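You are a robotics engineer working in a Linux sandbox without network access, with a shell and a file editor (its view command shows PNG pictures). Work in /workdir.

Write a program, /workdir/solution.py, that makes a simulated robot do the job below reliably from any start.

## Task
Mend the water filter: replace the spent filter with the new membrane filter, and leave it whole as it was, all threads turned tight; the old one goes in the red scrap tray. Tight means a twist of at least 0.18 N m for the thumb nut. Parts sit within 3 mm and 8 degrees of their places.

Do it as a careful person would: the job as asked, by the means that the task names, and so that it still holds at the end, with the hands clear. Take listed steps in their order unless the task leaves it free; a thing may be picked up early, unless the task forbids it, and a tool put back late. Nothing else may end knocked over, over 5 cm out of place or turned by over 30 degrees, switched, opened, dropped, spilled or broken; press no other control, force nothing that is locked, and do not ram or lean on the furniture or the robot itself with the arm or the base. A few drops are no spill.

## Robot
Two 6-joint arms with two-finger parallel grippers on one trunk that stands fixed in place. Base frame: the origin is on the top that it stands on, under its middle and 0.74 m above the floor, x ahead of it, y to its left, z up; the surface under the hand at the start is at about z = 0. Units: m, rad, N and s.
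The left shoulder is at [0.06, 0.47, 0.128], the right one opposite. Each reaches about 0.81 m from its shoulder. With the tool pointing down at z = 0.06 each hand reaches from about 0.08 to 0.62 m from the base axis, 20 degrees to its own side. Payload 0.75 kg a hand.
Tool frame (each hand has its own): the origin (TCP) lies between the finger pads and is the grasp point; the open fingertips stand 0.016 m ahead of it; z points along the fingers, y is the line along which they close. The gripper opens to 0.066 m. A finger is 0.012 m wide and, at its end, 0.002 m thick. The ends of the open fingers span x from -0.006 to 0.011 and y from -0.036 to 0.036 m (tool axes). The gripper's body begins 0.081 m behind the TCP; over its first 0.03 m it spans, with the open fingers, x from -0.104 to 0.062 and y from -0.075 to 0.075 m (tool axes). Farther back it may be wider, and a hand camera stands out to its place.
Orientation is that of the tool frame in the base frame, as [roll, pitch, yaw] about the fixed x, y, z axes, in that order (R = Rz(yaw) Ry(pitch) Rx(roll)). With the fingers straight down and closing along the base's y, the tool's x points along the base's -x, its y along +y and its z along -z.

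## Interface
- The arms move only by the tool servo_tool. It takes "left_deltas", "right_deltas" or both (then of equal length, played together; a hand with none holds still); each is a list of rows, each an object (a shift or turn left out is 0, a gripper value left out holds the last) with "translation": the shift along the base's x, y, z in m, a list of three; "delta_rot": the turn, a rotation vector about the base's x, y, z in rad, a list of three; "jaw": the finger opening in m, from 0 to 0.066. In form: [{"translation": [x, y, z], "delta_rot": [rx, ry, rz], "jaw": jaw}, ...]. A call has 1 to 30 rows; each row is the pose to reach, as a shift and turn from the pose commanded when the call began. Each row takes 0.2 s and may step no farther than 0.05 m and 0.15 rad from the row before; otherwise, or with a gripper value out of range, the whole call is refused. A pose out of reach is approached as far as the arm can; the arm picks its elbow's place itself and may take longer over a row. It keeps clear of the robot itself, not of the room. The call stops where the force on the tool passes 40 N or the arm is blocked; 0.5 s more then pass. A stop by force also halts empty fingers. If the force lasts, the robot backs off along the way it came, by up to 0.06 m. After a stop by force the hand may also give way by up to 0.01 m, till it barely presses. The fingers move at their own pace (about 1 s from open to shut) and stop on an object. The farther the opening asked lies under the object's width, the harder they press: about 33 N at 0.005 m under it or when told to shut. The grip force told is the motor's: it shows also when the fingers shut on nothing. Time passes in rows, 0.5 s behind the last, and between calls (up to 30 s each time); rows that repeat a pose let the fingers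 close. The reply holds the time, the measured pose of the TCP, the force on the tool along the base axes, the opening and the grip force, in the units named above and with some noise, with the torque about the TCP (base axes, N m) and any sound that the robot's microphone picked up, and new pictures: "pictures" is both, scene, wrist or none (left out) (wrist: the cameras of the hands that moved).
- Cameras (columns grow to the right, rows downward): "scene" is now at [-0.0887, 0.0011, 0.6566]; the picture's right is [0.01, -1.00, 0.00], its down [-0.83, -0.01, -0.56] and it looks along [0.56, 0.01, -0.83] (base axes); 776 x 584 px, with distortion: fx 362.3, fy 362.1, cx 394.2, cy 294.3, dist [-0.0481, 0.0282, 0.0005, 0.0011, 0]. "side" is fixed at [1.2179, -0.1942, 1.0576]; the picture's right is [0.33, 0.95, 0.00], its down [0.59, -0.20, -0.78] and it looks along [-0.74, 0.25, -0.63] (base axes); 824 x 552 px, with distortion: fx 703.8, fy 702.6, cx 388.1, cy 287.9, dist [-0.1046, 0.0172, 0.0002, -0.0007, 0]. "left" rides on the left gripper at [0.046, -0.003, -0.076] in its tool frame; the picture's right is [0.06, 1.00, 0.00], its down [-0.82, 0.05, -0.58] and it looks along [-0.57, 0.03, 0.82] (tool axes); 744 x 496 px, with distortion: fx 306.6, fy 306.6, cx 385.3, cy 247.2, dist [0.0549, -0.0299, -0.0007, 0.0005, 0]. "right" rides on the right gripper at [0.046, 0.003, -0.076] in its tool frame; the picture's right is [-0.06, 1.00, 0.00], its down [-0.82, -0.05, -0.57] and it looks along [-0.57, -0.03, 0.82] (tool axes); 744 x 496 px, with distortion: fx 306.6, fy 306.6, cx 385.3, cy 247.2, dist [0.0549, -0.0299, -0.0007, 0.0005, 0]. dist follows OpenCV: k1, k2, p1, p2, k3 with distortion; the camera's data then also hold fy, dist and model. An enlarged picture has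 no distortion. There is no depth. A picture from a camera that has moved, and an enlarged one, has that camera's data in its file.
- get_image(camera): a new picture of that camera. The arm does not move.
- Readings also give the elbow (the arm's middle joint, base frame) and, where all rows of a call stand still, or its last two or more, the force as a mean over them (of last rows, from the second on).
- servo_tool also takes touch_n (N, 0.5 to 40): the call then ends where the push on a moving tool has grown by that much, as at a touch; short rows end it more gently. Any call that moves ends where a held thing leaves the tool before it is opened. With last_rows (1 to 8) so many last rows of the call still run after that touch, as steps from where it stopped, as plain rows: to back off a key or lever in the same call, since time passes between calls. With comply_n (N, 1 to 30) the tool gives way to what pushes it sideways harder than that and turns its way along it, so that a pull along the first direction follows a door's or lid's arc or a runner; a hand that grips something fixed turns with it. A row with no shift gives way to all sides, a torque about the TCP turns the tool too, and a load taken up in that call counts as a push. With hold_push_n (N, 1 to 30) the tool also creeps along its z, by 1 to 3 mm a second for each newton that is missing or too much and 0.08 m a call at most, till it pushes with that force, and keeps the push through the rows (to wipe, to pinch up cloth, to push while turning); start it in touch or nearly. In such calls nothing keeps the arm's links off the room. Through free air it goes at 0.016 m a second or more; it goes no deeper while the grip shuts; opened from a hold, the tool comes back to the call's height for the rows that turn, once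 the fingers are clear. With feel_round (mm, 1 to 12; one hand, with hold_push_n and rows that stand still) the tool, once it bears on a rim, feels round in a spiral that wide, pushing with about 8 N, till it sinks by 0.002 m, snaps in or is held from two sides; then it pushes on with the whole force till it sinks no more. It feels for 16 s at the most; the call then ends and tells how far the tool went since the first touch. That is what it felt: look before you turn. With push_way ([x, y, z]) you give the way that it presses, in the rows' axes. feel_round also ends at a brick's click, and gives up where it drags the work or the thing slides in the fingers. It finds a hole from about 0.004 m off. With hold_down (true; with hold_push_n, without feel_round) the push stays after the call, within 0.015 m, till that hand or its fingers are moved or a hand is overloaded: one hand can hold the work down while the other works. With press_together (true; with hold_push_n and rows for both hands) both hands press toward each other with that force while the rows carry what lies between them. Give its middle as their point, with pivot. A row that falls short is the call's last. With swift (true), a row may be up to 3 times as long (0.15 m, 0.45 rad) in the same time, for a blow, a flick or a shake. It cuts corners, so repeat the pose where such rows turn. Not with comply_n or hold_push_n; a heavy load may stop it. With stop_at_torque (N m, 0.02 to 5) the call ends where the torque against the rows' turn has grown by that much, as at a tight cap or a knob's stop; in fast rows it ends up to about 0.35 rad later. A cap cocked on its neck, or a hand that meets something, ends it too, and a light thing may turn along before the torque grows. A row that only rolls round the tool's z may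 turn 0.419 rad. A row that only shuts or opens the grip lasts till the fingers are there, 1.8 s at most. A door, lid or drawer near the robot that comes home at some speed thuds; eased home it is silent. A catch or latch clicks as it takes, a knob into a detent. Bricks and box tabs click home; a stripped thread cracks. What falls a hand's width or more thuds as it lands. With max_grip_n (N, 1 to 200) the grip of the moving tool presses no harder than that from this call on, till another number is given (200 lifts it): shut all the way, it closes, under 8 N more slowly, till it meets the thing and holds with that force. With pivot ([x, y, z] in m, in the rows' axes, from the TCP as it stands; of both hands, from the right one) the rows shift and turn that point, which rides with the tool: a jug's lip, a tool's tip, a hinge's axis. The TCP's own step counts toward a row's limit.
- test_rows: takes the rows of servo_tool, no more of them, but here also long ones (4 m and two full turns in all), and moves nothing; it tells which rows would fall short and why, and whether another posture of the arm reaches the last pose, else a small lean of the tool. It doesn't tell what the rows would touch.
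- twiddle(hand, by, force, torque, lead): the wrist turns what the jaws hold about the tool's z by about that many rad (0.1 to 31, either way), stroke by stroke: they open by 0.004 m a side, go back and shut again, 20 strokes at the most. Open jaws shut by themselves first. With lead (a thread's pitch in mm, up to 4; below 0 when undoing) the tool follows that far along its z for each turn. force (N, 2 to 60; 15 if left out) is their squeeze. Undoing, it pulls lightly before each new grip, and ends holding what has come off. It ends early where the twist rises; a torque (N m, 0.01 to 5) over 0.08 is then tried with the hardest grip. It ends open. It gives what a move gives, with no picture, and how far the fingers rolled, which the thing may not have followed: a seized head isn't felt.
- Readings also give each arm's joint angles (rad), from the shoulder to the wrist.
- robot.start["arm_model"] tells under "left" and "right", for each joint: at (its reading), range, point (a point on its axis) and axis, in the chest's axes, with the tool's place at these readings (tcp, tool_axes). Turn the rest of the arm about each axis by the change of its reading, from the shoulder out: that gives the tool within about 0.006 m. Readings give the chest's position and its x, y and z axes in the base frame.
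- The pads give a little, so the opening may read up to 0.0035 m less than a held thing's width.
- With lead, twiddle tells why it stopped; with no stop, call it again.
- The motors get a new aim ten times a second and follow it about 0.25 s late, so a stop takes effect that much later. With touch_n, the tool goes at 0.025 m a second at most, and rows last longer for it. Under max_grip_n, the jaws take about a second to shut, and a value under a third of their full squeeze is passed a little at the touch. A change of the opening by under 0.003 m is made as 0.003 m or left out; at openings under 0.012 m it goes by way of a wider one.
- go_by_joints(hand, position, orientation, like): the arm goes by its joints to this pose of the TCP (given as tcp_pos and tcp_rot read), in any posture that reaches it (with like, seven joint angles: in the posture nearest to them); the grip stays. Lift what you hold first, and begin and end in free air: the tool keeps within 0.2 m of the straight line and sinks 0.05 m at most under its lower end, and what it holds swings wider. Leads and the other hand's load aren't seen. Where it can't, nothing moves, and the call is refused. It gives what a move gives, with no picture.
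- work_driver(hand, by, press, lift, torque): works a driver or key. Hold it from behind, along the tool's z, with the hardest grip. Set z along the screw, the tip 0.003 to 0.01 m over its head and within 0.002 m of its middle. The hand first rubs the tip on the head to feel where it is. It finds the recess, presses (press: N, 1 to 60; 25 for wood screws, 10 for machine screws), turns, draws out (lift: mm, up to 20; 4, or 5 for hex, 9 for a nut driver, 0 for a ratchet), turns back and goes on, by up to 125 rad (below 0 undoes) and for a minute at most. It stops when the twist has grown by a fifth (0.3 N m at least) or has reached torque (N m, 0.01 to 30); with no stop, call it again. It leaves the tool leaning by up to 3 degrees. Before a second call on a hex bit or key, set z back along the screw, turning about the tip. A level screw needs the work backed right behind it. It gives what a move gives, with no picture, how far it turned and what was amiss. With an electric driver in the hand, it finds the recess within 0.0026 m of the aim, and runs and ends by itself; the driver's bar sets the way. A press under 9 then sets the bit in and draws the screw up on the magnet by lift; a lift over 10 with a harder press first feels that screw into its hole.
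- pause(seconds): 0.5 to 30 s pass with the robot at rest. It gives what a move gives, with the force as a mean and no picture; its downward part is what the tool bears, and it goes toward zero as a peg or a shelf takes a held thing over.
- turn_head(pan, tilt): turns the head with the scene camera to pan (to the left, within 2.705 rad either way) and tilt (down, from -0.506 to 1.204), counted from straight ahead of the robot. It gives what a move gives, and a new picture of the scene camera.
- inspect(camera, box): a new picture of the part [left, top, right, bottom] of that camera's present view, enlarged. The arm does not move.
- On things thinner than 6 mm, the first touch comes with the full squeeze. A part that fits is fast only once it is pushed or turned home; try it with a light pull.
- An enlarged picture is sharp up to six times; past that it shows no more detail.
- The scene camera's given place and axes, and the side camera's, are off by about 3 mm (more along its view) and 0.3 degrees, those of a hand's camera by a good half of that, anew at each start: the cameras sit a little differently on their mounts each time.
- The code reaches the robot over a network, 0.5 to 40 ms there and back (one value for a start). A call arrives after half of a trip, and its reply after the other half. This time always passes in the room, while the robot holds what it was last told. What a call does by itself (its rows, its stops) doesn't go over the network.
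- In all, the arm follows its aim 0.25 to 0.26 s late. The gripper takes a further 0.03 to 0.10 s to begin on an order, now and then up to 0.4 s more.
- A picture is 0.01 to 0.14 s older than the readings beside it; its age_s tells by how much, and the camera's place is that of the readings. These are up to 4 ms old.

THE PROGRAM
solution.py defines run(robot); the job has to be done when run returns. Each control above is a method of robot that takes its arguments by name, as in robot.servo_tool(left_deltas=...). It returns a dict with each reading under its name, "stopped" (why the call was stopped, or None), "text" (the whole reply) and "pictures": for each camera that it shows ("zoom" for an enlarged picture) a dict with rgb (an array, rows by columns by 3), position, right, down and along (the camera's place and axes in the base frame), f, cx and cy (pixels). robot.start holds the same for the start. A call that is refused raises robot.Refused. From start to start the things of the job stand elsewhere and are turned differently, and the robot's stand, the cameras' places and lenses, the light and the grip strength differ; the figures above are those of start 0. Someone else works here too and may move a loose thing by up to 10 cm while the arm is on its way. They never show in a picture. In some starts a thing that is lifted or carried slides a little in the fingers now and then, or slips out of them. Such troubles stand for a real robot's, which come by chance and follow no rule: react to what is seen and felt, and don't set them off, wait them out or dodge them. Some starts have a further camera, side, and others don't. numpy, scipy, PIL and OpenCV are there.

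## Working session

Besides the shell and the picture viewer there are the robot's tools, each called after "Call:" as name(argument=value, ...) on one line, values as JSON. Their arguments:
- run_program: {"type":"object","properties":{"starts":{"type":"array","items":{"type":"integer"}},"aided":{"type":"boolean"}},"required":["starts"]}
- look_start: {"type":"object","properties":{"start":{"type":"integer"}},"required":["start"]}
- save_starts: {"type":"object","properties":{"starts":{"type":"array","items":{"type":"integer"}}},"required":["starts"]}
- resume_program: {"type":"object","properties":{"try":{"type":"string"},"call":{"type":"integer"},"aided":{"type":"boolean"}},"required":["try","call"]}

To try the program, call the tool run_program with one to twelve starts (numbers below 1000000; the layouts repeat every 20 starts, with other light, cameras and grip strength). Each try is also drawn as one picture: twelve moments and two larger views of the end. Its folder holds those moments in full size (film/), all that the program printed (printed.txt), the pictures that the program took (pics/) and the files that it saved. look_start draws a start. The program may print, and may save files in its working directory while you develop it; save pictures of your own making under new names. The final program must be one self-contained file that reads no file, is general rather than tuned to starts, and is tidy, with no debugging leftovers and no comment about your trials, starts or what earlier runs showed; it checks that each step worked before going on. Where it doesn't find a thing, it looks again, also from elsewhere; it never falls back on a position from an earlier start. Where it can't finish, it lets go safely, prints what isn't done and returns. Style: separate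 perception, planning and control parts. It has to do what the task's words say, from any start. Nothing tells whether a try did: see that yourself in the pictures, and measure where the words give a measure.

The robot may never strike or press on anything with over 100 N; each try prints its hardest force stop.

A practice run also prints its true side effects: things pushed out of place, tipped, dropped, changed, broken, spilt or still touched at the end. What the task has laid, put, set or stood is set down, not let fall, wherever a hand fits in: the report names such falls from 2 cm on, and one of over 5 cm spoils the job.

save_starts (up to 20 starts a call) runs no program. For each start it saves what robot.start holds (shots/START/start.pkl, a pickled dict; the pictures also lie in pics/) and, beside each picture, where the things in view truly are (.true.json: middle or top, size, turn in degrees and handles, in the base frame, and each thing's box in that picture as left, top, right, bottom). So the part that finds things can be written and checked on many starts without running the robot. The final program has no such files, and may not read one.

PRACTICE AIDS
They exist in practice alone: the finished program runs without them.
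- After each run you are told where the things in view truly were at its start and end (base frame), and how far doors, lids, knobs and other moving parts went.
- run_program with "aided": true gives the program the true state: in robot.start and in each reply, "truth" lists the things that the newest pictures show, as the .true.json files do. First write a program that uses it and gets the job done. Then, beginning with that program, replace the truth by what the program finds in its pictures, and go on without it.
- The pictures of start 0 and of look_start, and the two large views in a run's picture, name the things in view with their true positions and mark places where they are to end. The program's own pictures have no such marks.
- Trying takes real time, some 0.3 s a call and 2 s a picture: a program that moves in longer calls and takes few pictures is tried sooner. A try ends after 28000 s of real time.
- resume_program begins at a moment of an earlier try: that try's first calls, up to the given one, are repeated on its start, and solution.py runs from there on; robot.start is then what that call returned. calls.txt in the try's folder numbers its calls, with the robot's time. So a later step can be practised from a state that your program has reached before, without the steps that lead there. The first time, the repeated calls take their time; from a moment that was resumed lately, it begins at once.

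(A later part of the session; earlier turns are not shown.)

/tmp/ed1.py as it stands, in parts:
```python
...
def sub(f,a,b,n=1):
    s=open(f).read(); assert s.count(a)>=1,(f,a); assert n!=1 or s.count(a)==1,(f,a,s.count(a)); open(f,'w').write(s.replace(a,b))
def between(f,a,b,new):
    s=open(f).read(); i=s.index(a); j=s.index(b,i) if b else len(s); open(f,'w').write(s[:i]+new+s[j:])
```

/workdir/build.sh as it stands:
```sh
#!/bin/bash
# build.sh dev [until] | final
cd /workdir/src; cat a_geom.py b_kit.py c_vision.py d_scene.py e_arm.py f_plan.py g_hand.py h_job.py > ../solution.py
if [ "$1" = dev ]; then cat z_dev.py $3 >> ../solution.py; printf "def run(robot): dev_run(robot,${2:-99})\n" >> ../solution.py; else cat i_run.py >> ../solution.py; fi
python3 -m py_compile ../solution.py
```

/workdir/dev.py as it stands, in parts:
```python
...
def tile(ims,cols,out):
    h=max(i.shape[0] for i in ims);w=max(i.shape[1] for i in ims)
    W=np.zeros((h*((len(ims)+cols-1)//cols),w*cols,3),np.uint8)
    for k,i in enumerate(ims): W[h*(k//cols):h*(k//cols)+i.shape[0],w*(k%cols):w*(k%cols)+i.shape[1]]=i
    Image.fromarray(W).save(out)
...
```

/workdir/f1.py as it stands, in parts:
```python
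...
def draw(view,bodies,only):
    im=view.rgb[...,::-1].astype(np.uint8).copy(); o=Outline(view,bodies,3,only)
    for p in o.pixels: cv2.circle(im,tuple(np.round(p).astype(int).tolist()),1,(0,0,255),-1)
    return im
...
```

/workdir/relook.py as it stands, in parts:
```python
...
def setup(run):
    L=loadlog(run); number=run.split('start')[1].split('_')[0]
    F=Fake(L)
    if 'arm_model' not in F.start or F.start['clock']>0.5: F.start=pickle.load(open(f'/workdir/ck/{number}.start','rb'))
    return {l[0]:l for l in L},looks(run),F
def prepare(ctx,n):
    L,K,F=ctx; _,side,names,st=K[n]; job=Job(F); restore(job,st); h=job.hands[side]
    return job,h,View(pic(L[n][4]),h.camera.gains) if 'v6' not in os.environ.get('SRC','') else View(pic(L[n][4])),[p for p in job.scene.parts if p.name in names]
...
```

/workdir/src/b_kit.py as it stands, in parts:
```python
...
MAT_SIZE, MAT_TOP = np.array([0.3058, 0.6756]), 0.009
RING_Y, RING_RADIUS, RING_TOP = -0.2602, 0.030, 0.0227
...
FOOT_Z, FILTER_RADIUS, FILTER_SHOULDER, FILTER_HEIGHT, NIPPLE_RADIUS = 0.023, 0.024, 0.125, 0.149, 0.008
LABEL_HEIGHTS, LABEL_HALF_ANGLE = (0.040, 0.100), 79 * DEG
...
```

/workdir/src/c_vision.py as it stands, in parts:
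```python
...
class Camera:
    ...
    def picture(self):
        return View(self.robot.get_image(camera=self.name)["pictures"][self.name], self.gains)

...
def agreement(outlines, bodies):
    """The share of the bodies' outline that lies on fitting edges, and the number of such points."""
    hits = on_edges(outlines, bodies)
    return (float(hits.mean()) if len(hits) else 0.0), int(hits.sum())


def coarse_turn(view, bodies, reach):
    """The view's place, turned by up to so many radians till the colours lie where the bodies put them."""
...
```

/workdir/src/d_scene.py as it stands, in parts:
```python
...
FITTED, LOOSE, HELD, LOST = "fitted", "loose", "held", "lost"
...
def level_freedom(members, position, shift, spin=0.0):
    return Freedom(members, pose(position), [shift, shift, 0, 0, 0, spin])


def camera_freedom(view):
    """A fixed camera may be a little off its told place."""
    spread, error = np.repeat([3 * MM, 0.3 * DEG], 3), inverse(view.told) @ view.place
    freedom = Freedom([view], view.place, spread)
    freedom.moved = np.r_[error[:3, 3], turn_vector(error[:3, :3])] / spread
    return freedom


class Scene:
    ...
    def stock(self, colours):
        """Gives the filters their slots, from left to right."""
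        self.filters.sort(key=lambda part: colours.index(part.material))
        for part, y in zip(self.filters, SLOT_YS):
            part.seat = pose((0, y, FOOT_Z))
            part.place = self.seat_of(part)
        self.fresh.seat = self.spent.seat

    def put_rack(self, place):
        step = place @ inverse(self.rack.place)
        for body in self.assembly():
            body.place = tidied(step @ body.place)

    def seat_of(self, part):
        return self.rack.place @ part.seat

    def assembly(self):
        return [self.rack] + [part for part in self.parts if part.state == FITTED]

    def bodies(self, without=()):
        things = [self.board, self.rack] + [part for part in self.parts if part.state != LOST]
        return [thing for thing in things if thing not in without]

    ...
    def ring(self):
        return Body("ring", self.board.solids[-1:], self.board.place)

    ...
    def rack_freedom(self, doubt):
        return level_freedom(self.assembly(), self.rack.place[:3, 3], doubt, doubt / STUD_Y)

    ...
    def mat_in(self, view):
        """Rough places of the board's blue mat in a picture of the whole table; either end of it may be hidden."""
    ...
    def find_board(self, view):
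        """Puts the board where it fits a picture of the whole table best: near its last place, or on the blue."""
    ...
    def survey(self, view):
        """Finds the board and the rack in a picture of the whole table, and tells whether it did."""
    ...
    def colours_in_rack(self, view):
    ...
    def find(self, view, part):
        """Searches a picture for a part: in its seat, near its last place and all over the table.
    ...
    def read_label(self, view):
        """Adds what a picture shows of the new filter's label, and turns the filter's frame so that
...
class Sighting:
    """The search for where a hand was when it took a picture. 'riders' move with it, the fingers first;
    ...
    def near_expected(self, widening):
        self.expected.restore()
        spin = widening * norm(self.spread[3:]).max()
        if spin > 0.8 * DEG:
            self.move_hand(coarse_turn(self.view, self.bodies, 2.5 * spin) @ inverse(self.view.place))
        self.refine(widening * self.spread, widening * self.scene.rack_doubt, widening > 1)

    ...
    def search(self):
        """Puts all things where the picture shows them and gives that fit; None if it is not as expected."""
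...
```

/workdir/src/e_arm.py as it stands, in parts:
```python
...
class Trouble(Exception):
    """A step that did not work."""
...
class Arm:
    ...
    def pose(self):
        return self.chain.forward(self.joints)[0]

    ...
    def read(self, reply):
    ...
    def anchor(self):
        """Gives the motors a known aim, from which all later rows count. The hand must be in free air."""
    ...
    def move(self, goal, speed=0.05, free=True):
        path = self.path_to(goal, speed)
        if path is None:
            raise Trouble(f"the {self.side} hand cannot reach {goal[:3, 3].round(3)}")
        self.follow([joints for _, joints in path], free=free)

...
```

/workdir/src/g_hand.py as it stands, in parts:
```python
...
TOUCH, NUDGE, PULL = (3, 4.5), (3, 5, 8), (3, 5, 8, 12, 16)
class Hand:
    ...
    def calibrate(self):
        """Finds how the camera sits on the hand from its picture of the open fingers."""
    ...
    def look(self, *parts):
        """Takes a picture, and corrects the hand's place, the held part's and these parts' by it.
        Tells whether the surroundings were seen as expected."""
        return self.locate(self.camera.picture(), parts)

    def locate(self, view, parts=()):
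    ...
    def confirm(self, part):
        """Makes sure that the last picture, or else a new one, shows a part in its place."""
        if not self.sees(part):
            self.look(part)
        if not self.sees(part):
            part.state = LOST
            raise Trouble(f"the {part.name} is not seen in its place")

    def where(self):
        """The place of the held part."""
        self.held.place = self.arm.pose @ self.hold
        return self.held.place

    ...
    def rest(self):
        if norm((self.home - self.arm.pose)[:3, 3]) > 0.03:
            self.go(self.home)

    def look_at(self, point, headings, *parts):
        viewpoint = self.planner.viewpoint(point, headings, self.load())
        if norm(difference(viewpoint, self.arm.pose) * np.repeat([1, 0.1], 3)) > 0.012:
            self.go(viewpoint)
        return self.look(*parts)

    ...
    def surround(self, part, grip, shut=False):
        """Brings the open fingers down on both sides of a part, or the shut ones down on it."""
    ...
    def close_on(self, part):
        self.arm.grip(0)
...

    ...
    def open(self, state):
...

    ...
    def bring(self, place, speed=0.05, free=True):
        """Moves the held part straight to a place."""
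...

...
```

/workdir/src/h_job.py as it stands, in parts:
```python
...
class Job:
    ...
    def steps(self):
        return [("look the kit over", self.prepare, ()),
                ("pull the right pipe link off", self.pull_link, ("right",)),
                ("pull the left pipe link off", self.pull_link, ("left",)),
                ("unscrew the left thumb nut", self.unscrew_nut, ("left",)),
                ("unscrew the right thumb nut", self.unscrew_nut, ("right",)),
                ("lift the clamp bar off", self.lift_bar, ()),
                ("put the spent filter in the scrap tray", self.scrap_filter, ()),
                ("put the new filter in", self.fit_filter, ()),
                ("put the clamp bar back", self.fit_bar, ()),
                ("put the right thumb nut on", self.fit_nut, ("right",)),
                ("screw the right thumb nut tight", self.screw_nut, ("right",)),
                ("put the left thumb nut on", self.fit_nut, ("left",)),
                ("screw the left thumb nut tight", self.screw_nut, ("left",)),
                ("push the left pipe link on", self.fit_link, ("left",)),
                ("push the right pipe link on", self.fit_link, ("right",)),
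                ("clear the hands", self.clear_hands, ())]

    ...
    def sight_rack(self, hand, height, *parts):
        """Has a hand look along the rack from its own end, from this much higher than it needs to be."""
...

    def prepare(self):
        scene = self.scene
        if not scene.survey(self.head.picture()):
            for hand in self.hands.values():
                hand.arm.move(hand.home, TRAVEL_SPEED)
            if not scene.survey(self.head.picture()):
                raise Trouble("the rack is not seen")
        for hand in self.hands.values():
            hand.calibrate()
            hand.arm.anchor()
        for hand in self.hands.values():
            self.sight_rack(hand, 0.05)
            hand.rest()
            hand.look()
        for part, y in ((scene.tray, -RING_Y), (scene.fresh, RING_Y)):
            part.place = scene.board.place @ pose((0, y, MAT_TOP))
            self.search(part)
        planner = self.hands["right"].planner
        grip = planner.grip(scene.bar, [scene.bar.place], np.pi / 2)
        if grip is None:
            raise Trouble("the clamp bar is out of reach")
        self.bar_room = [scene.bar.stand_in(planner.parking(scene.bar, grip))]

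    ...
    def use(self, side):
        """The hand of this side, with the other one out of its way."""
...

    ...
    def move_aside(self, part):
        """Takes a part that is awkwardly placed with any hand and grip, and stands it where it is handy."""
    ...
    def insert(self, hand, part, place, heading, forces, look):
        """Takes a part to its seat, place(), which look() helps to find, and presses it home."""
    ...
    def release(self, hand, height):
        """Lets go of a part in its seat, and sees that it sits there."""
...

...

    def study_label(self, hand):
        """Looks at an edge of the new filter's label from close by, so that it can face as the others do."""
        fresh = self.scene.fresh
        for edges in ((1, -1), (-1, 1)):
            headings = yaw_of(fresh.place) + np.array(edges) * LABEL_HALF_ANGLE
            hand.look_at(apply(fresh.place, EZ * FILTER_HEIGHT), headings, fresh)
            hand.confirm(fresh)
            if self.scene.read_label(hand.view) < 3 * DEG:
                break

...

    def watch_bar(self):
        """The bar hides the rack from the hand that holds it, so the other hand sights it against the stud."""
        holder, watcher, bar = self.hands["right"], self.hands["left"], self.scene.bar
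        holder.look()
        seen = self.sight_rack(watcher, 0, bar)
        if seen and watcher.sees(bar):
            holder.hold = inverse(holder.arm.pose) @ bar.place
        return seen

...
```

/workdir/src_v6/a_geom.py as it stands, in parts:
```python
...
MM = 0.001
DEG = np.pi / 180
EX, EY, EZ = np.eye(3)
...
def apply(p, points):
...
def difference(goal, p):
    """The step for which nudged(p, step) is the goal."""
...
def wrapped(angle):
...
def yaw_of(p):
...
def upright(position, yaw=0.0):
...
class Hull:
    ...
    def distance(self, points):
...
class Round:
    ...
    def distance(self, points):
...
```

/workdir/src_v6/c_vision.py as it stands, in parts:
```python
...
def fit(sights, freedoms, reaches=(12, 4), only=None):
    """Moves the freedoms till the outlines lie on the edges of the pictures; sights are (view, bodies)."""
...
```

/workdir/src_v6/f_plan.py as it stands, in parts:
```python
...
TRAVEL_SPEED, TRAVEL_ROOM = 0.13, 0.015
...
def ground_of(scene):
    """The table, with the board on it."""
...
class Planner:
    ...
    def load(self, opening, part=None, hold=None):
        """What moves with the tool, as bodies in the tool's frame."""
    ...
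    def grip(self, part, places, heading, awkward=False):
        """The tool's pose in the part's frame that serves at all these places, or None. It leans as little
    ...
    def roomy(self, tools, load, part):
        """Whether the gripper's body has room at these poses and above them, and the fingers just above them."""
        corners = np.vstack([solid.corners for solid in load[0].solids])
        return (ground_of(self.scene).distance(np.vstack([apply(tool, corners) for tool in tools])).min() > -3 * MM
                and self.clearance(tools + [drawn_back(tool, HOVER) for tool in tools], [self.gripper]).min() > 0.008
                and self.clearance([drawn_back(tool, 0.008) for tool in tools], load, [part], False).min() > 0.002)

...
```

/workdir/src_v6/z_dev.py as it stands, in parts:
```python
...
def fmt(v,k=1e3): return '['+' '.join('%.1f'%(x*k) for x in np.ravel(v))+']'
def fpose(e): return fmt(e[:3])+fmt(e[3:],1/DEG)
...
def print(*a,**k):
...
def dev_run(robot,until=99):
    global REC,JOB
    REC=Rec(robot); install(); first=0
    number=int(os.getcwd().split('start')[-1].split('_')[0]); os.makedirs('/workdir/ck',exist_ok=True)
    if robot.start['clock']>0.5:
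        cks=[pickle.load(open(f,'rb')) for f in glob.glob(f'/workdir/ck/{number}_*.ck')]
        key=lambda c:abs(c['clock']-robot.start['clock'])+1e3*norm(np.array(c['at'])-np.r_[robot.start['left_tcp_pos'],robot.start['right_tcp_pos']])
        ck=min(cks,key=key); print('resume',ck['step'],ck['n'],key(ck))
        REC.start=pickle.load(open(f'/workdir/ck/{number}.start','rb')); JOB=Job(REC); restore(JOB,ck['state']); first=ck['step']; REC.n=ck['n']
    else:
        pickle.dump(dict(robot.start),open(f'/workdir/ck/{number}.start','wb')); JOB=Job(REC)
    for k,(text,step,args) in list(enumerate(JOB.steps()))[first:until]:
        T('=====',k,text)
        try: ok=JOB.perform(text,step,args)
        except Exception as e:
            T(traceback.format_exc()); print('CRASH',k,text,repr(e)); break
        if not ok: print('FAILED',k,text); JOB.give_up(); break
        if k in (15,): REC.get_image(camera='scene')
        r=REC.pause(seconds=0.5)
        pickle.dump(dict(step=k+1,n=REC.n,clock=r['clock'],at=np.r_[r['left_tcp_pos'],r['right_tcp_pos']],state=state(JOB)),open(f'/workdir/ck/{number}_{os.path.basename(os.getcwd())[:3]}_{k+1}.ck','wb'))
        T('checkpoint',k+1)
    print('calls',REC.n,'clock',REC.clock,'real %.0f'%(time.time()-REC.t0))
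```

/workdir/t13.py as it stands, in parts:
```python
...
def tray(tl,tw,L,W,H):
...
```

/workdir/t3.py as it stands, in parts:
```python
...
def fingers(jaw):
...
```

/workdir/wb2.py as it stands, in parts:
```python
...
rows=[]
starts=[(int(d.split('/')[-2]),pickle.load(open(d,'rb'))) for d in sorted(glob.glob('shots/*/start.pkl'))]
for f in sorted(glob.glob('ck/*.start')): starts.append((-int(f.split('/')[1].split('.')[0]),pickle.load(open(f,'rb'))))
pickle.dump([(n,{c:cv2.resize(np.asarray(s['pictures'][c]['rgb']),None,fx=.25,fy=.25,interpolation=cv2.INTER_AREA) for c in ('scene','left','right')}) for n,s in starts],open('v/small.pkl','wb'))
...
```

View /workdir/v/relook.png

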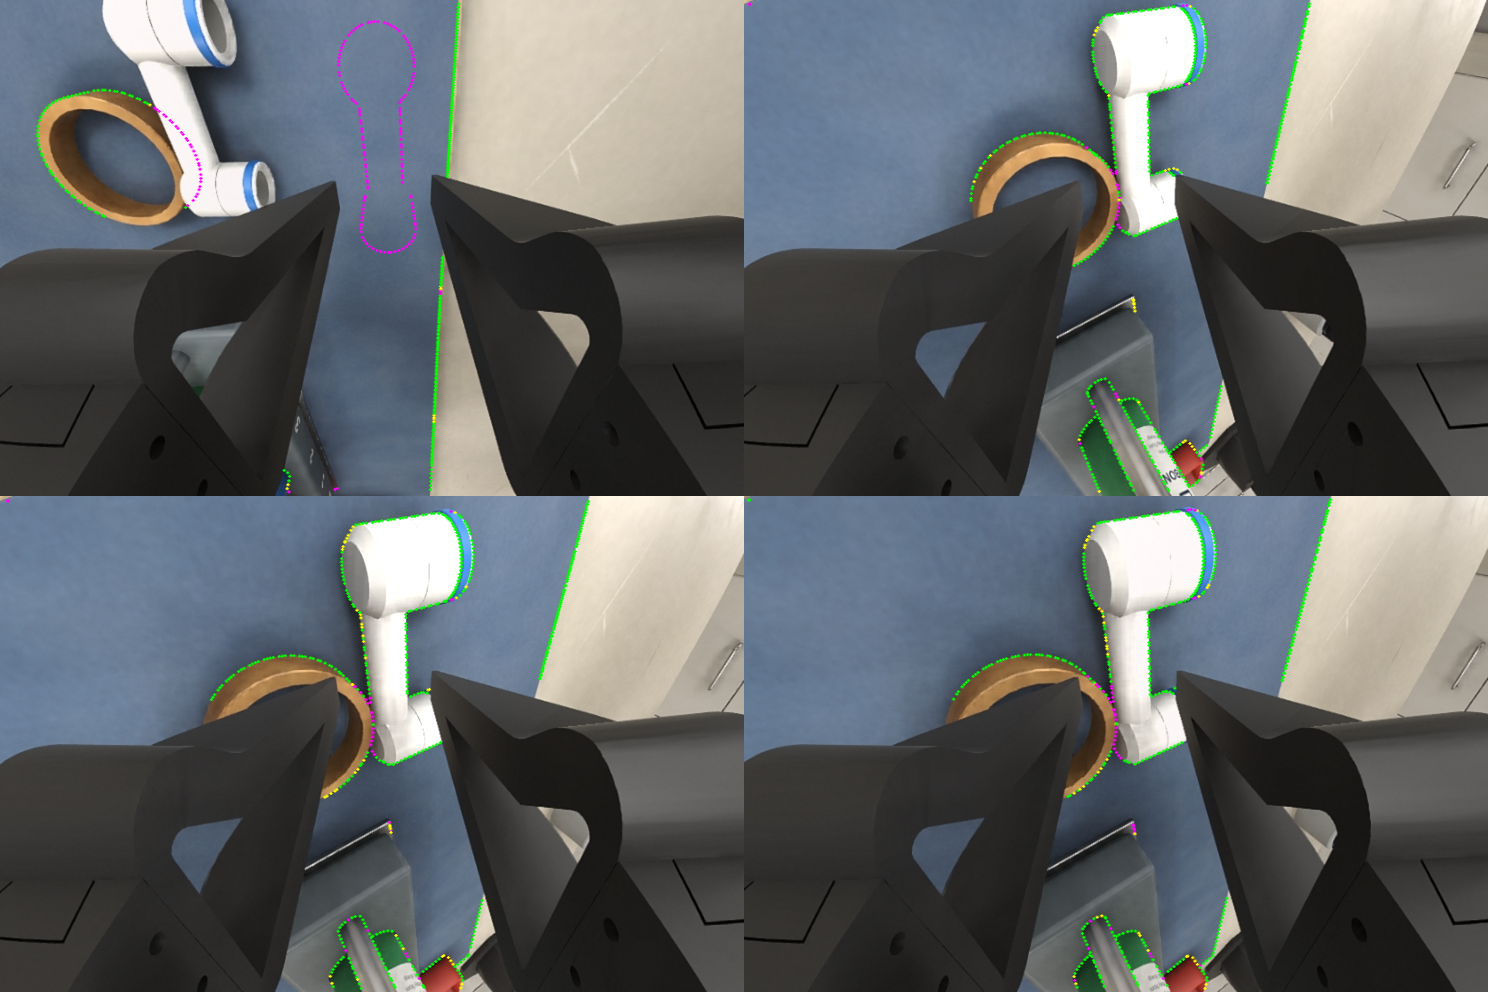

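```bash
cd /workdir && export OMP_NUM_THREADS=1 && ./build.sh dev 99 && (timeout 550 python3 mc7.py 6,7,8 12 > v/a.txt & timeout 550 python3 mc7.py 9,11,13,14 12 > v/b.txt; wait); cat v/a.txt v/b.txt; grep -H "PRINT While" runs/01[1-4]_*/trace.txt | grep -v "start69\|start44" | sed 's/runs.//; s/.trace.txt//; s/PRINT While trying to//' | cut -c1-150
```

```text
6 spent filter {'direct': 39, 'aside': 2, 'no grip': 7} 102s
    (54, 'no grip', [-157.0, 311.0], [0.3, -1.0])
    (54, 'no grip', [-88.0, 133.0], [0.2, -1.0])
    (54, 'no grip', [-74.0, -33.0], [-0.0, -1.0])
    (54, 'no grip', [-77.0, -62.0], [0.0, 1.0])
    (64, 'no grip', [-79.0, -37.0], [0.0, -1.0])
    (68, 'no grip', [-80.0, -63.0], [0.1, 1.0])
    (68, 'no grip', [-72.0, 44.0], [0.0, 1.0])
7 new filter {'direct': 25, 'aside': 14, 'no grip': 8, 'the left hand has no free way to [ 0.213': 1} 130s
    (53, 'no grip', [-76.0, -136.0], [-0.0, 1.0])
    (53, 'no grip', [-81.0, -23.0], [-0.0, 1.0])
    (54, 'no grip', [-83.0, -83.0], [-0.0, 1.0])
    (54, 'the left hand has no free way to [ 0.213', [-75.0, -268.0], [-0.0, 1.0])
    (54, 'no grip', [-64.0, -366.0], [-1.0, -0.0])
    (64, 'no grip', [-85.0, -255.0], [0.4, 0.9])
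    (68, 'no grip', [77.0, -259.0], [-0.5, 0.9])
    (68, 'no grip', [46.0, -315.0], [0.6, 0.8])
    (68, 'no grip', [-74.0, -60.0], [0.0, 1.0])
9 right thumb nut {'direct': 35, 'aside': 7, 'no grip': 6} 121s
    (53, 'no grip', [-40.0, -296.0], [0.1, 1.0])
    (54, 'no grip', [41.0, -184.0], [0.2, 1.0])
    (64, 'no grip', [70.0, -216.0], [-0.5, 0.9])
    (64, 'no grip', [-40.0, -204.0], [0.2, 1.0])
    (64, 'no grip', [-38.0, -191.0], [0.5, 0.9])
    (68, 'no grip', [71.0, -355.0], [1.0, -0.3])
11 left thumb nut {'aside': 4, 'direct': 29, 'no grip': 15} 292s
    (53, 'no grip', [74.0, 191.0], 'stands')
    (53, 'no grip', [73.0, 189.0], 'stands')
    (53, 'no grip', [-75.0, 194.0], 'stands')
    (53, 'no grip', [48.0, 183.0], [1.0, 0.2])
    (53, 'no grip', [107.0, 293.0], 'stands')
    (53, 'no grip', [18.0, 203.0], [0.4, -0.9])
    (54, 'no grip', [66.0, 176.0], 'stands')
    (54, 'no grip', [13.0, 191.0], 'stands')
    (64, 'no grip', [5.0, 184.0], 'stands')
    (64, 'no grip', [-47.0, 192.0], 'stands')
    (64, 'no grip', [26.0, 187.0], [-0.8, -0.6])
    (64, 'no grip', [19.0, 186.0], [-0.1, 1.0])
011_start40:#307 t426  put the new filter in: the right arm was stopped in row 6 (right hand): the held thing left the tool; the commanded pose is now
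011_start40:#390 t521  put the clamp bar back: the right hand cannot reach [ 0.318 -0.003  0.198].
011_start40:#396 t532  put the clamp bar back: the right arm was stopped in row 3 (right hand): the force on the tool passed its limit at 40 N (the re
011_start40:#399 t535  put the clamp bar back: the right arm was stopped in row 3 (right hand): the force on the tool passed its limit at 40 N (the re
011_start40:#403 t539  put the clamp bar back: the right arm was stopped in row 4 (right hand): the force on the tool passed its limit at 40 N (the re
011_start40:#506 t650  put the right thumb nut on: the right thumb nut is not seen in its place.
011_start40:#869 t1093  recheck: the right arm was stopped in row 4 (right hand): the held thing left the tool; the commanded pose is now the measured
011_start47:#643 t863  recheck: the right arm was stopped in row 5 (right hand): the held thing left the tool; the commanded pose is now the measured 
011_start47:#665 t894  recheck: the right thumb nut is not in the fingers.
011_start47:#666 t896  recheck: the right arm was stopped in row 3 (right hand): the held thing left the tool; the commanded pose is now the measured 
011_start47:#687 t925  recheck: the right thumb nut is not in the fingers.
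011_start47:#688 t926  recheck: the right arm was stopped in row 1 (right hand): the held thing left the tool; the commanded pose is now the measured 
011_start47:#710 t956  recheck: the right thumb nut is not in the fingers.
011_start47:#712 t959  push the left pipe link on: the right arm was stopped in row 4 (right hand): the held thing left the tool; the commanded pose i
011_start48:#561 t728  put the left thumb nut on: the left thumb nut is not seen in its place.
012_start52:#692 t988  push the left pipe link on: the left arm was stopped in row 3 (left hand): the force on the tool passed its limit at 40 N (the 
012_start53:#619 t878  screw the left thumb nut tight: the left arm was stopped in row 3 (left hand): the held thing left the tool; the commanded pose
012_start56:#303 t457  put the new filter in: the right arm was stopped in row 6 (right hand): the held thing left the tool; the commanded pose is now
012_start56:#354 t534  put the clamp bar back: the right arm was stopped in row 6 (right hand): the held thing left the tool; the commanded pose is no
012_start56:#363 t544  put the clamp bar back: neither hand has a grip on the clamp bar.
012_start56:#364 t544  put the clamp bar back: neither hand has a grip on the clamp bar.
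012_start56:#365 t544  put the clamp bar back: neither hand has a grip on the clamp bar.
012_start56:#366 t544  put the clamp bar back: neither hand has a grip on the clamp bar.
012_start56:#367 t544  put the clamp bar back: neither hand has a grip on the clamp bar.
012_start77:#653 t911  push the left pipe link on: the left pipe link is not seen in its place.
012_start77:#667 t969  push the left pipe link on: the left pipe link is nowhere to be seen.
012_start77:#679 t1028  push the left pipe link on: the left pipe link is nowhere to be seen.
012_start77:#691 t1084  push the left pipe link on: the left pipe link is nowhere to be seen.
012_start77:#703 t1146  push the left pipe link on: the left pipe link is nowhere to be seen.
012_start77:#715 t1207  push the left pipe link on: the left pipe link is nowhere to be seen.
013_start56:#18 t574  bar: the right hand has no grip on the clamp bar.
014_start51:#522 t741  put the left thumb nut on: the left thumb nut is not seen in its place.
014_start61:#692 t950  push the right pipe link on: the right pipe link is not seen in its place.
014_start65:#379 t542  put the clamp bar back: the clamp bar has swung in the fingers.
014_start65:#408 t591  put the clamp bar back: the right arm was stopped in row 5 (right hand): the held thing left the tool; the commanded pose is no
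014_start65:#425 t618  put the clamp bar back: the right arm was stopped in row 6 (right hand): the held thing left the tool; the commanded pose is no
014_start65:#811 t1121  push the right pipe link on: the right pipe link is not seen in its place.
014_start65:#821 t1144  push the right pipe link on: the right arm was stopped in row 5 (right hand): the force on the tool passed its limit at 43 N (
014_start65:#831 t1160  push the right pipe link on: the right arm was stopped in row 5 (right hand): the force on the tool passed its limit at 45 N (
014_start65:#841 t1177  push the right pipe link on: the right arm was stopped in row 5 (right hand): the force on the tool passed its limit at 42 N (
014_start65:#851 t1193  push the right pipe link on: the right arm was stopped in row 5 (right hand): the force on the tool passed its limit at 43 N (
014_start65:#861 t1210  push the right pipe link on: the right arm was stopped in row 5 (right hand): the force on the tool passed its limit at 44 N (
014_start66:#257 t381  lift the clamp bar off: the right arm was stopped in row 6 (right hand): the held thing left the tool; the commanded pose is no
014_start66:#374 t536  put the clamp bar back: the right arm was stopped in row 6 (right hand): the held thing left the tool; the commanded pose is no
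014_start66:#434 t607  put the clamp bar back: the clamp bar does not go home.
014_start70:#603 t822  put the left thumb nut on: the left thumb nut does not go in.
014_start70:#613 t834  screw the left thumb nut tight: the left thumb nut is not seen in its place.
014_start70:#759 t1032  push the right pipe link on: the right pipe link is not seen in its place.Traceback (most recent call last):
  File "/workdir/mc7.py", line 13, in <module>
    rest=part.rests[1][0] if rng.random()<(.8 if step in(6,7,13,14) else .2) else np.eye(4)
         ~~~~~~~~~~^^^
IndexError: list index out of range
```

```bash
cd /workdir && export OMP_NUM_THREADS=1 && cat > fl1.py <<'E'
exec(open('/workdir/relook.py').read().split("if __name__")[0])
old=Sighting.refine
def refine(s,*a,**k):
    start=s.fingers.place.copy(); old(s,*a,**k); print('    from',fpose(difference(start,P0)),'to',fpose(difference(s.fingers.place,P0)),'best',s.best.count,'%.2f %.2f'%(s.best.share,s.best.rack_share))
Sighting.refine=refine; ims=[]
for run in sys.argv[1:]:
    ctx=setup(run)
    for n in (2,7):
        job,h,view,parts=prepare(ctx,n); P0=h.arm.pose; print(run,n,h.locate(view,parts)); ims.append(draw(view,job.scene.bodies()+[h.fingers],scale=1))
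tile(ims,2,'v/relook.png')
E
python3 fl1.py 014_start51 014_start97
```

```text
    from [-2.0 -1.8 -1.2][-1.0 1.5 -0.5] to [-0.5 3.1 2.2][-1.4 1.8 -0.7] best 626 0.70 0.76
014_start51 2 True
    from [-3.2 26.5 -11.1][18.1 3.5 3.2] to [-24.3 48.6 17.0][13.9 -0.9 6.6] best 127 0.17 0.07
    from [-24.3 48.6 17.0][13.9 -0.9 6.6] to [-27.2 49.7 17.5][12.5 -1.3 6.0] best 155 0.18 0.12
    from [-1.7 26.9 -11.2][18.4 1.0 -0.3] to [-19.0 72.1 16.1][12.6 -0.9 0.7] best 155 0.18 0.12
    from [-27.2 55.7 17.5][12.5 -1.3 6.0] to [-29.0 55.8 18.4][11.9 -1.5 5.8] best 155 0.18 0.12
    from [-27.1 43.7 17.5][12.5 -1.3 6.0] to [-30.6 43.2 17.9][12.0 -1.8 5.8] best 155 0.18 0.12
    from [-27.2 61.7 17.5][12.5 -1.3 6.0] to [-29.7 62.6 17.3][12.5 -1.7 6.1] best 155 0.18 0.12
    from [-27.1 37.7 17.5][12.5 -1.3 6.0] to [-29.9 37.6 17.7][11.9 -1.7 5.8] best 155 0.18 0.12
    from [-27.2 67.7 17.5][12.5 -1.3 6.0] to [-28.8 67.9 17.5][12.4 -1.6 6.0] best 155 0.18 0.12
    from [-27.1 31.7 17.5][12.5 -1.3 6.0] to [-29.6 31.9 18.2][12.2 -1.7 5.9] best 173 0.20 0.14
014_start51 7 False
    from [-5.5 22.7 1.2][15.4 3.6 2.3] to [-14.5 30.2 20.9][10.3 5.5 6.0] best 110 0.16 0.21
    from [-14.5 30.2 20.9][10.3 5.5 6.0] to [-23.8 37.8 37.9][6.9 5.5 6.4] best 172 0.24 0.21
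    from [-6.2 -3.0 -3.6][-2.1 4.5 -0.1] to [-5.8 11.7 6.2][-2.9 5.4 -0.2] best 613 0.76 0.73
014_start97 2 True
    from [-5.6 24.4 -10.9][16.7 4.6 1.8] to [-20.5 45.7 22.7][15.0 2.4 2.1] best 81 0.11 0.21
    from [-20.5 45.7 22.7][15.0 2.4 2.1] to [-19.6 52.4 26.3][13.7 2.6 1.8] best 81 0.11 0.21
    from [-4.6 24.5 -10.9][16.7 5.1 4.5] to [8.8 62.4 22.6][12.1 6.8 -0.5] best 81 0.11 0.21
    from [-20.5 51.7 22.7][15.0 2.4 2.1] to [-20.3 49.9 23.3][14.3 2.5 1.9] best 81 0.11 0.21
    from [-20.5 39.7 22.7][15.0 2.4 2.1] to [-20.1 40.0 24.1][14.7 2.5 1.9] best 81 0.11 0.21
    from [-20.6 57.7 22.7][15.0 2.4 2.1] to [-20.1 57.6 23.7][14.7 2.4 1.9] best 81 0.11 0.21
    from [-20.4 33.7 22.7][15.0 2.4 2.1] to [-20.1 34.2 23.3][14.8 2.5 2.0] best 81 0.11 0.21
    from [-20.6 63.7 22.7][15.0 2.4 2.1] to [-21.3 63.9 23.7][15.0 2.4 2.2] best 81 0.11 0.21
    from [-20.4 27.7 22.7][15.0 2.4 2.1] to [-20.0 28.4 22.5][15.1 2.4 1.8] best 81 0.11 0.21
014_start97 7 False
```

View /workdir/v/relook.png

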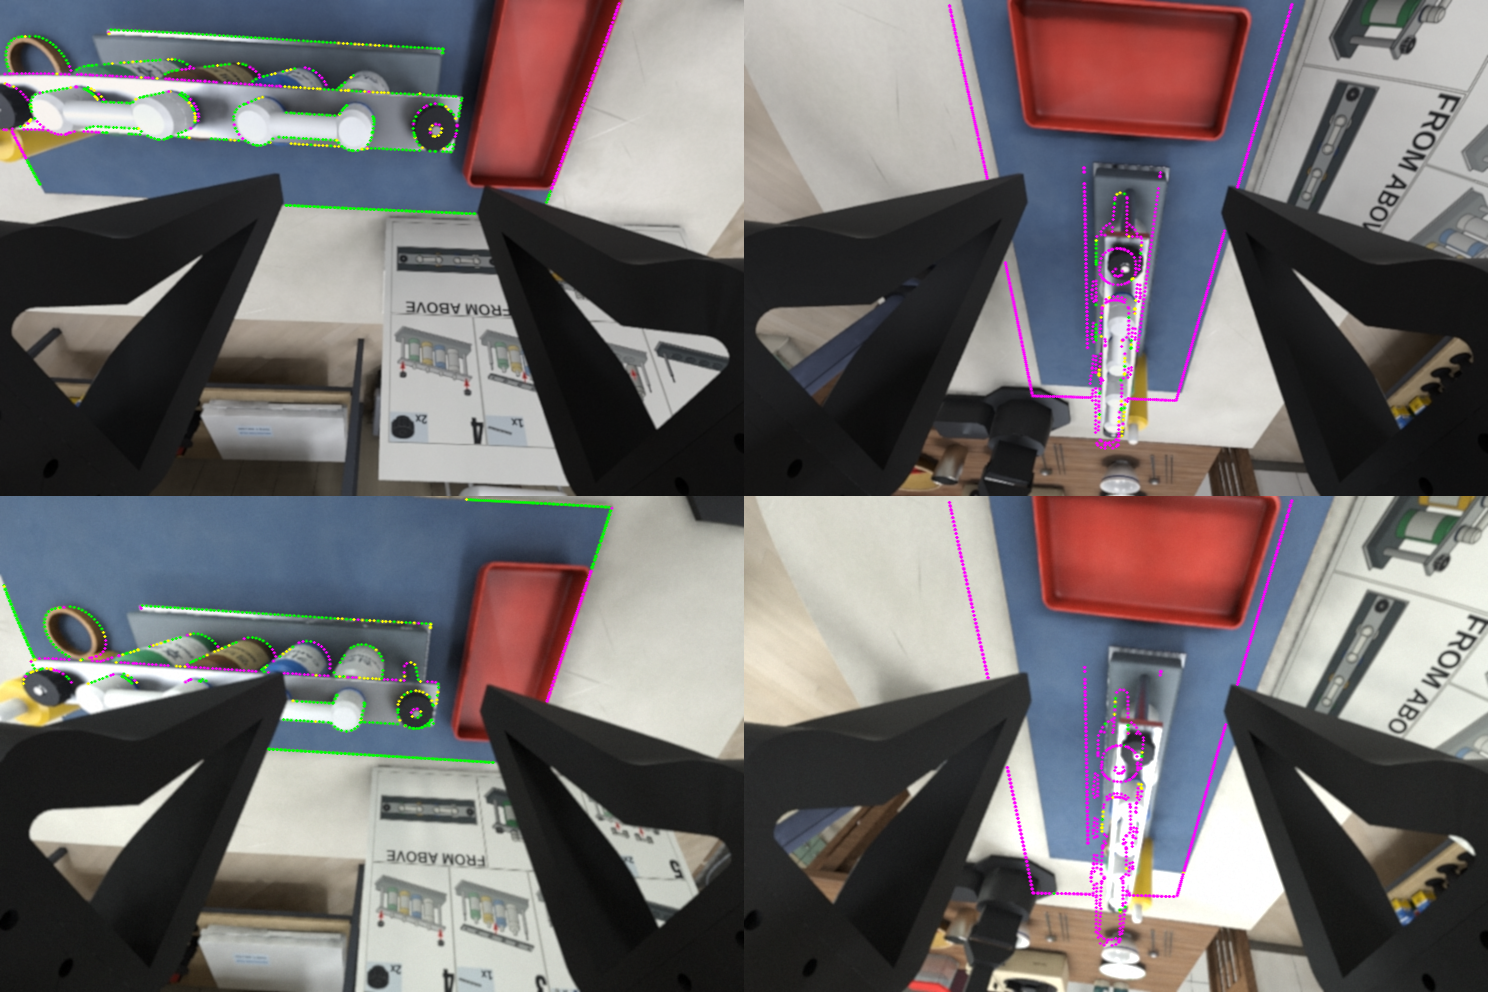

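```bash
cd /workdir/src && cat > /tmp/e.py <<'E'
exec(open('/tmp/ed1.py').read())
sub('d_scene.py',"coarse_turn(self.view, self.bodies, 2.5 * spin)","coarse_turn(self.view, self.bodies, min(2.5 * spin, 9 * DEG))")
between('h_job.py','''    def prepare(self):''','''        planner = self.hands["right"].planner''','''    def survey(self):
        """Finds the rack from the head, and gives that picture."""
        view = self.head.picture()
        if not self.scene.survey(view):
            raise Trouble("the rack is not seen")
        return view

    def prepare(self):
        scene = self.scene
        scene.find(self.survey(), scene.tray)
        for hand in self.hands.values():
            hand.calibrate()
            hand.arm.anchor()
        for hand in self.hands.values():
            seen = self.sight_rack(hand, 0.05)
            hand.rest()
            hand.look()
            if not seen:
                raise Trouble(f"the {hand.side} hand does not see the rack")
        for part, y in ((scene.tray, -RING_Y), (scene.fresh, RING_Y)):
            part.place = scene.board.place @ pose((0, y, MAT_TOP))
            self.search(part)
''')
E
grep -n "def recover" -A16 h_job.py; git -C /workdir status 2>/dev/null | head -1
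```

```text
93:    def recover(self, empty_handed):
94-        """Gets the hands free and finds everything anew; what they hold may be put down, to be taken afresh."""
95-        scene = self.scene
96-        for hand in self.hands.values():
97-            hand.back_off()
98-        self.clear_hands()
99-        if not scene.survey(self.head.picture()):
100-            raise Trouble("the rack is not seen")
101-        for part in scene.parts:
102-            if part.state == LOST:
103-                self.search(part)
104-        for hand in self.hands.values():
105-            if hand.held and empty_handed:
106-                self.park(hand)
107-
108-    def views(self, part):
109-        """Pictures of a part's last place from the head and from the hands, and then of the whole table."""
```

```bash
cd /workdir/src && cat > /tmp/e.py <<'E'
exec(open('/tmp/ed1.py').read())
sub('d_scene.py',"coarse_turn(self.view, self.bodies, 2.5 * spin)","coarse_turn(self.view, self.bodies, min(2.5 * spin, 9 * DEG))")
between('h_job.py','''    def prepare(self):''','''        planner = self.hands["right"].planner''','''    def survey(self):
        """Finds the rack from the head, and gives that picture."""
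        view = self.head.picture()
        if not self.scene.survey(view):
            raise Trouble("the rack is not seen")
        return view

    def prepare(self):
        scene = self.scene
        try:
            view = self.survey()
        except Trouble:
            for hand in self.hands.values():
                hand.arm.move(hand.home, TRAVEL_SPEED)
            view = self.survey()
        for part, y in ((scene.tray, -RING_Y), (scene.fresh, RING_Y)):
            part.place = scene.board.place @ pose((0, y, MAT_TOP))
        scene.find(view, scene.tray)
        for hand in self.hands.values():
            hand.calibrate()
            hand.arm.anchor()
        for hand in self.hands.values():
            seen = self.sight_rack(hand, 0.05)
            hand.rest()
            hand.look()
            if not seen:
                raise Trouble(f"the {hand.side} hand does not see the rack")
        self.search(scene.tray)
        self.search(scene.fresh)
''')
sub('h_job.py','''        if not scene.survey(self.head.picture()):
            raise Trouble("the rack is not seen")
        for part in scene.parts:''','''        self.survey()
        for part in scene.parts:''')
# ring
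sub('f_plan.py','''        corners = np.vstack([solid.corners for solid in load[0].solids])
        return (ground_of(self.scene).distance(np.vstack([apply(tool, corners) for tool in tools])).min() > -3 * MM
                and''','''        corners = np.vstack([apply(tool, solid.corners) for solid in load[0].solids for tool in tools])
        return (ground_of(self.scene).distance(corners).min() > -3 * MM
                and self.scene.ring().distance(corners).min() > 2 * MM
                and''')
# label
between('h_job.py','''    def study_label(self, hand):''','''    def watch_bar(self):''','''    def study_label(self, hand, aside):
        """Looks at an edge of the new filter's label from close by and from this far aside of the label's middle.
        Tells whether that shows which way it faces."""
        fresh = self.scene.fresh
        for edges in ((1, -1), (-1, 1)):
            hand.look_at(apply(fresh.place, EZ * FILTER_HEIGHT), yaw_of(fresh.place) + np.array(edges) * aside, fresh)
            hand.confirm(fresh)
            if self.scene.read_label(hand.view) < 3 * DEG:
                return True
        return False

    def fit_filter(self):
        hand, fresh = self.use("right"), self.scene.fresh
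        if fresh.state == LOOSE:
            if not fresh.stands:
                self.move_aside(fresh)
            self.study_label(self.use("right"), LABEL_HALF_ANGLE)
        self.insert(hand, fresh, lambda: self.scene.seat_of(fresh), 0.0, NUDGE, hand.look)
        self.release(hand, FOOT_Z)

    def align_label(self):
        """The filter may have turned in the fingers on its way; if so, it is turned in its seat."""
        scene, hand, fresh = self.scene, self.use("right"), self.scene.fresh
        for _ in range(3):
            if fresh.state != FITTED:
                self.fit_filter()
            scene.label_votes[:] = 0
            seat = scene.seat_of(fresh)
            if not self.study_label(hand, 55 * DEG) or abs(wrapped(yaw_of(fresh.place) - yaw_of(seat))) < 3.5 * DEG:
                return
            hand.surround(fresh, hand.planner.grip(fresh, [fresh.place, seat], 0.0))
            hand.close_on(fresh)
            hand.bring(upright(hand.where()[:3, 3], yaw_of(seat)), free=False)
            self.release(hand, FOOT_Z)

''')
sub('h_job.py','''                ("put the clamp bar back",''','''                ("turn its label to the front", self.align_label, ()),
                ("put the clamp bar back",''')
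sub('z_dev.py',"if k in (15,)","if k in (16,)")
E
python3 /tmp/e.py; cd ..; ./build.sh dev 99; cat > fl2.py <<'E'
"""first looks on all saved starts"""
exec(open('/workdir/relook.py').read().split("if __name__")[0])
class F0:
    Refused=Exception
    def __init__(s,start): s.start=start
    def get_image(s,camera): return s.start
files=sorted(glob.glob('shots/*/start.pkl'))+sorted(glob.glob('ck/*.start'))
for f in files[int(sys.argv[1])::2]:
    job=Job(F0(pickle.load(open(f,'rb')))); S=job.scene; out=[]
    try: view=job.survey()
    except Trouble: print(f,'SURVEY FAILED',flush=True); continue
    S.tray.place=S.board.place@pose((0,-RING_Y,MAT_TOP)); ok=S.find(view,S.tray); out.append('tray %s %s'%(ok,fmt((S.tray.centre-S.board.place[:3,3])[:2])))
    for h in job.hands.values():
        pre=h.arm.pose; h.calibrate(); out.append('%s %s %.2f/%d rack %.2f %s'%(h.side[0],'cal' if not np.allclose(h.mount,h.told_mount) else 'NOCAL',*agreement(h.outlines,S.bodies()),agreement(h.outlines,S.assembly())[0],fmt(difference(h.arm.pose,pre)[3:],1/DEG)))
    print(f,*out,flush=True)
E
export OMP_NUM_THREADS=1; (timeout 560 python3 fl2.py 0 > v/a.txt & timeout 560 python3 fl2.py 1 > v/b.txt; wait); cat v/a.txt v/b.txt | wc -l; cat v/a.txt v/b.txt | grep "FAILED\|False\|NOCAL\|0\.[0-6][0-9]/\|rack 0\.[0-6]"; head -5 v/a.txt
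```

```text
136
shots/2/start.pkl tray True [-1.2 267.1] l cal 0.74/615 rack 0.72 [-0.6 1.5 1.4] r cal 0.70/525 rack 0.68 [0.3 3.2 6.9]
shots/500/start.pkl SURVEY FAILED
shots/514/start.pkl tray True [0.7 268.8] l cal 0.82/556 rack 0.83 [2.0 0.6 -4.6] r cal 0.72/625 rack 0.69 [3.3 0.2 0.9]
shots/556/start.pkl tray True [0.8 268.6] l cal 0.86/715 rack 0.88 [0.1 2.1 -1.9] r cal 0.74/670 rack 0.69 [-0.5 -2.7 -0.1]
ck/2.start tray True [-1.2 267.1] l cal 0.73/604 rack 0.72 [-0.6 1.5 1.4] r cal 0.70/519 rack 0.67 [0.3 3.2 6.9]
ck/47.start tray True [1.1 267.2] l cal 0.79/734 rack 0.78 [-2.4 -1.2 1.0] r cal 0.67/547 rack 0.66 [0.0 0.7 -0.6]
ck/62.start tray True [0.1 267.5] l cal 0.79/661 rack 0.77 [-0.7 1.6 1.2] r cal 0.72/534 rack 0.68 [0.3 3.2 6.7]
shots/0/start.pkl tray True [-0.4 267.3] l cal 0.89/766 rack 0.88 [1.0 1.2 2.6] r cal 0.81/673 rack 0.83 [0.3 3.7 -1.0]
shots/10/start.pkl tray True [0.9 267.0] l cal 0.81/729 rack 0.81 [-4.0 3.1 1.5] r cal 0.83/676 rack 0.86 [1.7 -1.3 1.7]
shots/12/start.pkl tray True [-0.2 267.3] l cal 0.90/742 rack 0.90 [0.5 1.1 -2.3] r cal 0.75/632 rack 0.75 [-0.3 -1.0 0.6]
shots/14/start.pkl tray True [-1.1 267.4] l cal 0.80/629 rack 0.78 [2.0 0.6 -4.7] r cal 0.76/637 rack 0.78 [3.3 0.1 0.9]
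shots/16/start.pkl tray True [-0.9 267.2] l cal 0.90/722 rack 0.87 [0.2 2.1 -1.4] r cal 0.86/813 rack 0.84 [-0.3 -2.6 0.0]
```

```bash
cd /workdir && export OMP_NUM_THREADS=1 && cat > fl3.py <<'E'
exec(open('/workdir/fl2.py').read().split("files=")[0])
job=Job(F0(pickle.load(open('shots/500/start.pkl','rb')))); S=job.scene; view=job.head.picture(); print(view.gains)
S.find_board(view); print(S.board.place[:3,3],yaw_of(S.board.place)/DEG,[ (p[:2,3],yaw_of(p)/DEG) for p in S.mat_in(view)])
S.put_rack(S.board.place)
for doubt, reaches in ((0.03, (24, 12, 6)), (0.005, (6, 3))):
    freedoms = [camera_freedom(view), level_freedom([S.board], S.board.place[:3, 3], 0.005, 0.02)]
    outlines = fit([(view, S.bodies())], freedoms + [S.rack_freedom(doubt)], reaches); S.stock(S.colours_in_rack(view))
print(agreement(outlines,[S.board]),agreement(outlines,S.assembly()))
draw(view,S.bodies(),'v/a.png',scale=3,crop=(150,130,650,400))
E
python3 fl3.py
```

```text
[0.94 1.   1.09]
[-0.  0.  0.] -0.2024176672108418 [(array([0.31, 0.07]), -30.661884307861328), (array([ 0.11, -0.26]), -30.661884307861328), (array([0.5 , 0.39]), -30.661884307861328)]
(0.28709055876685935, 149) (0.0213903743315508, 8)
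```

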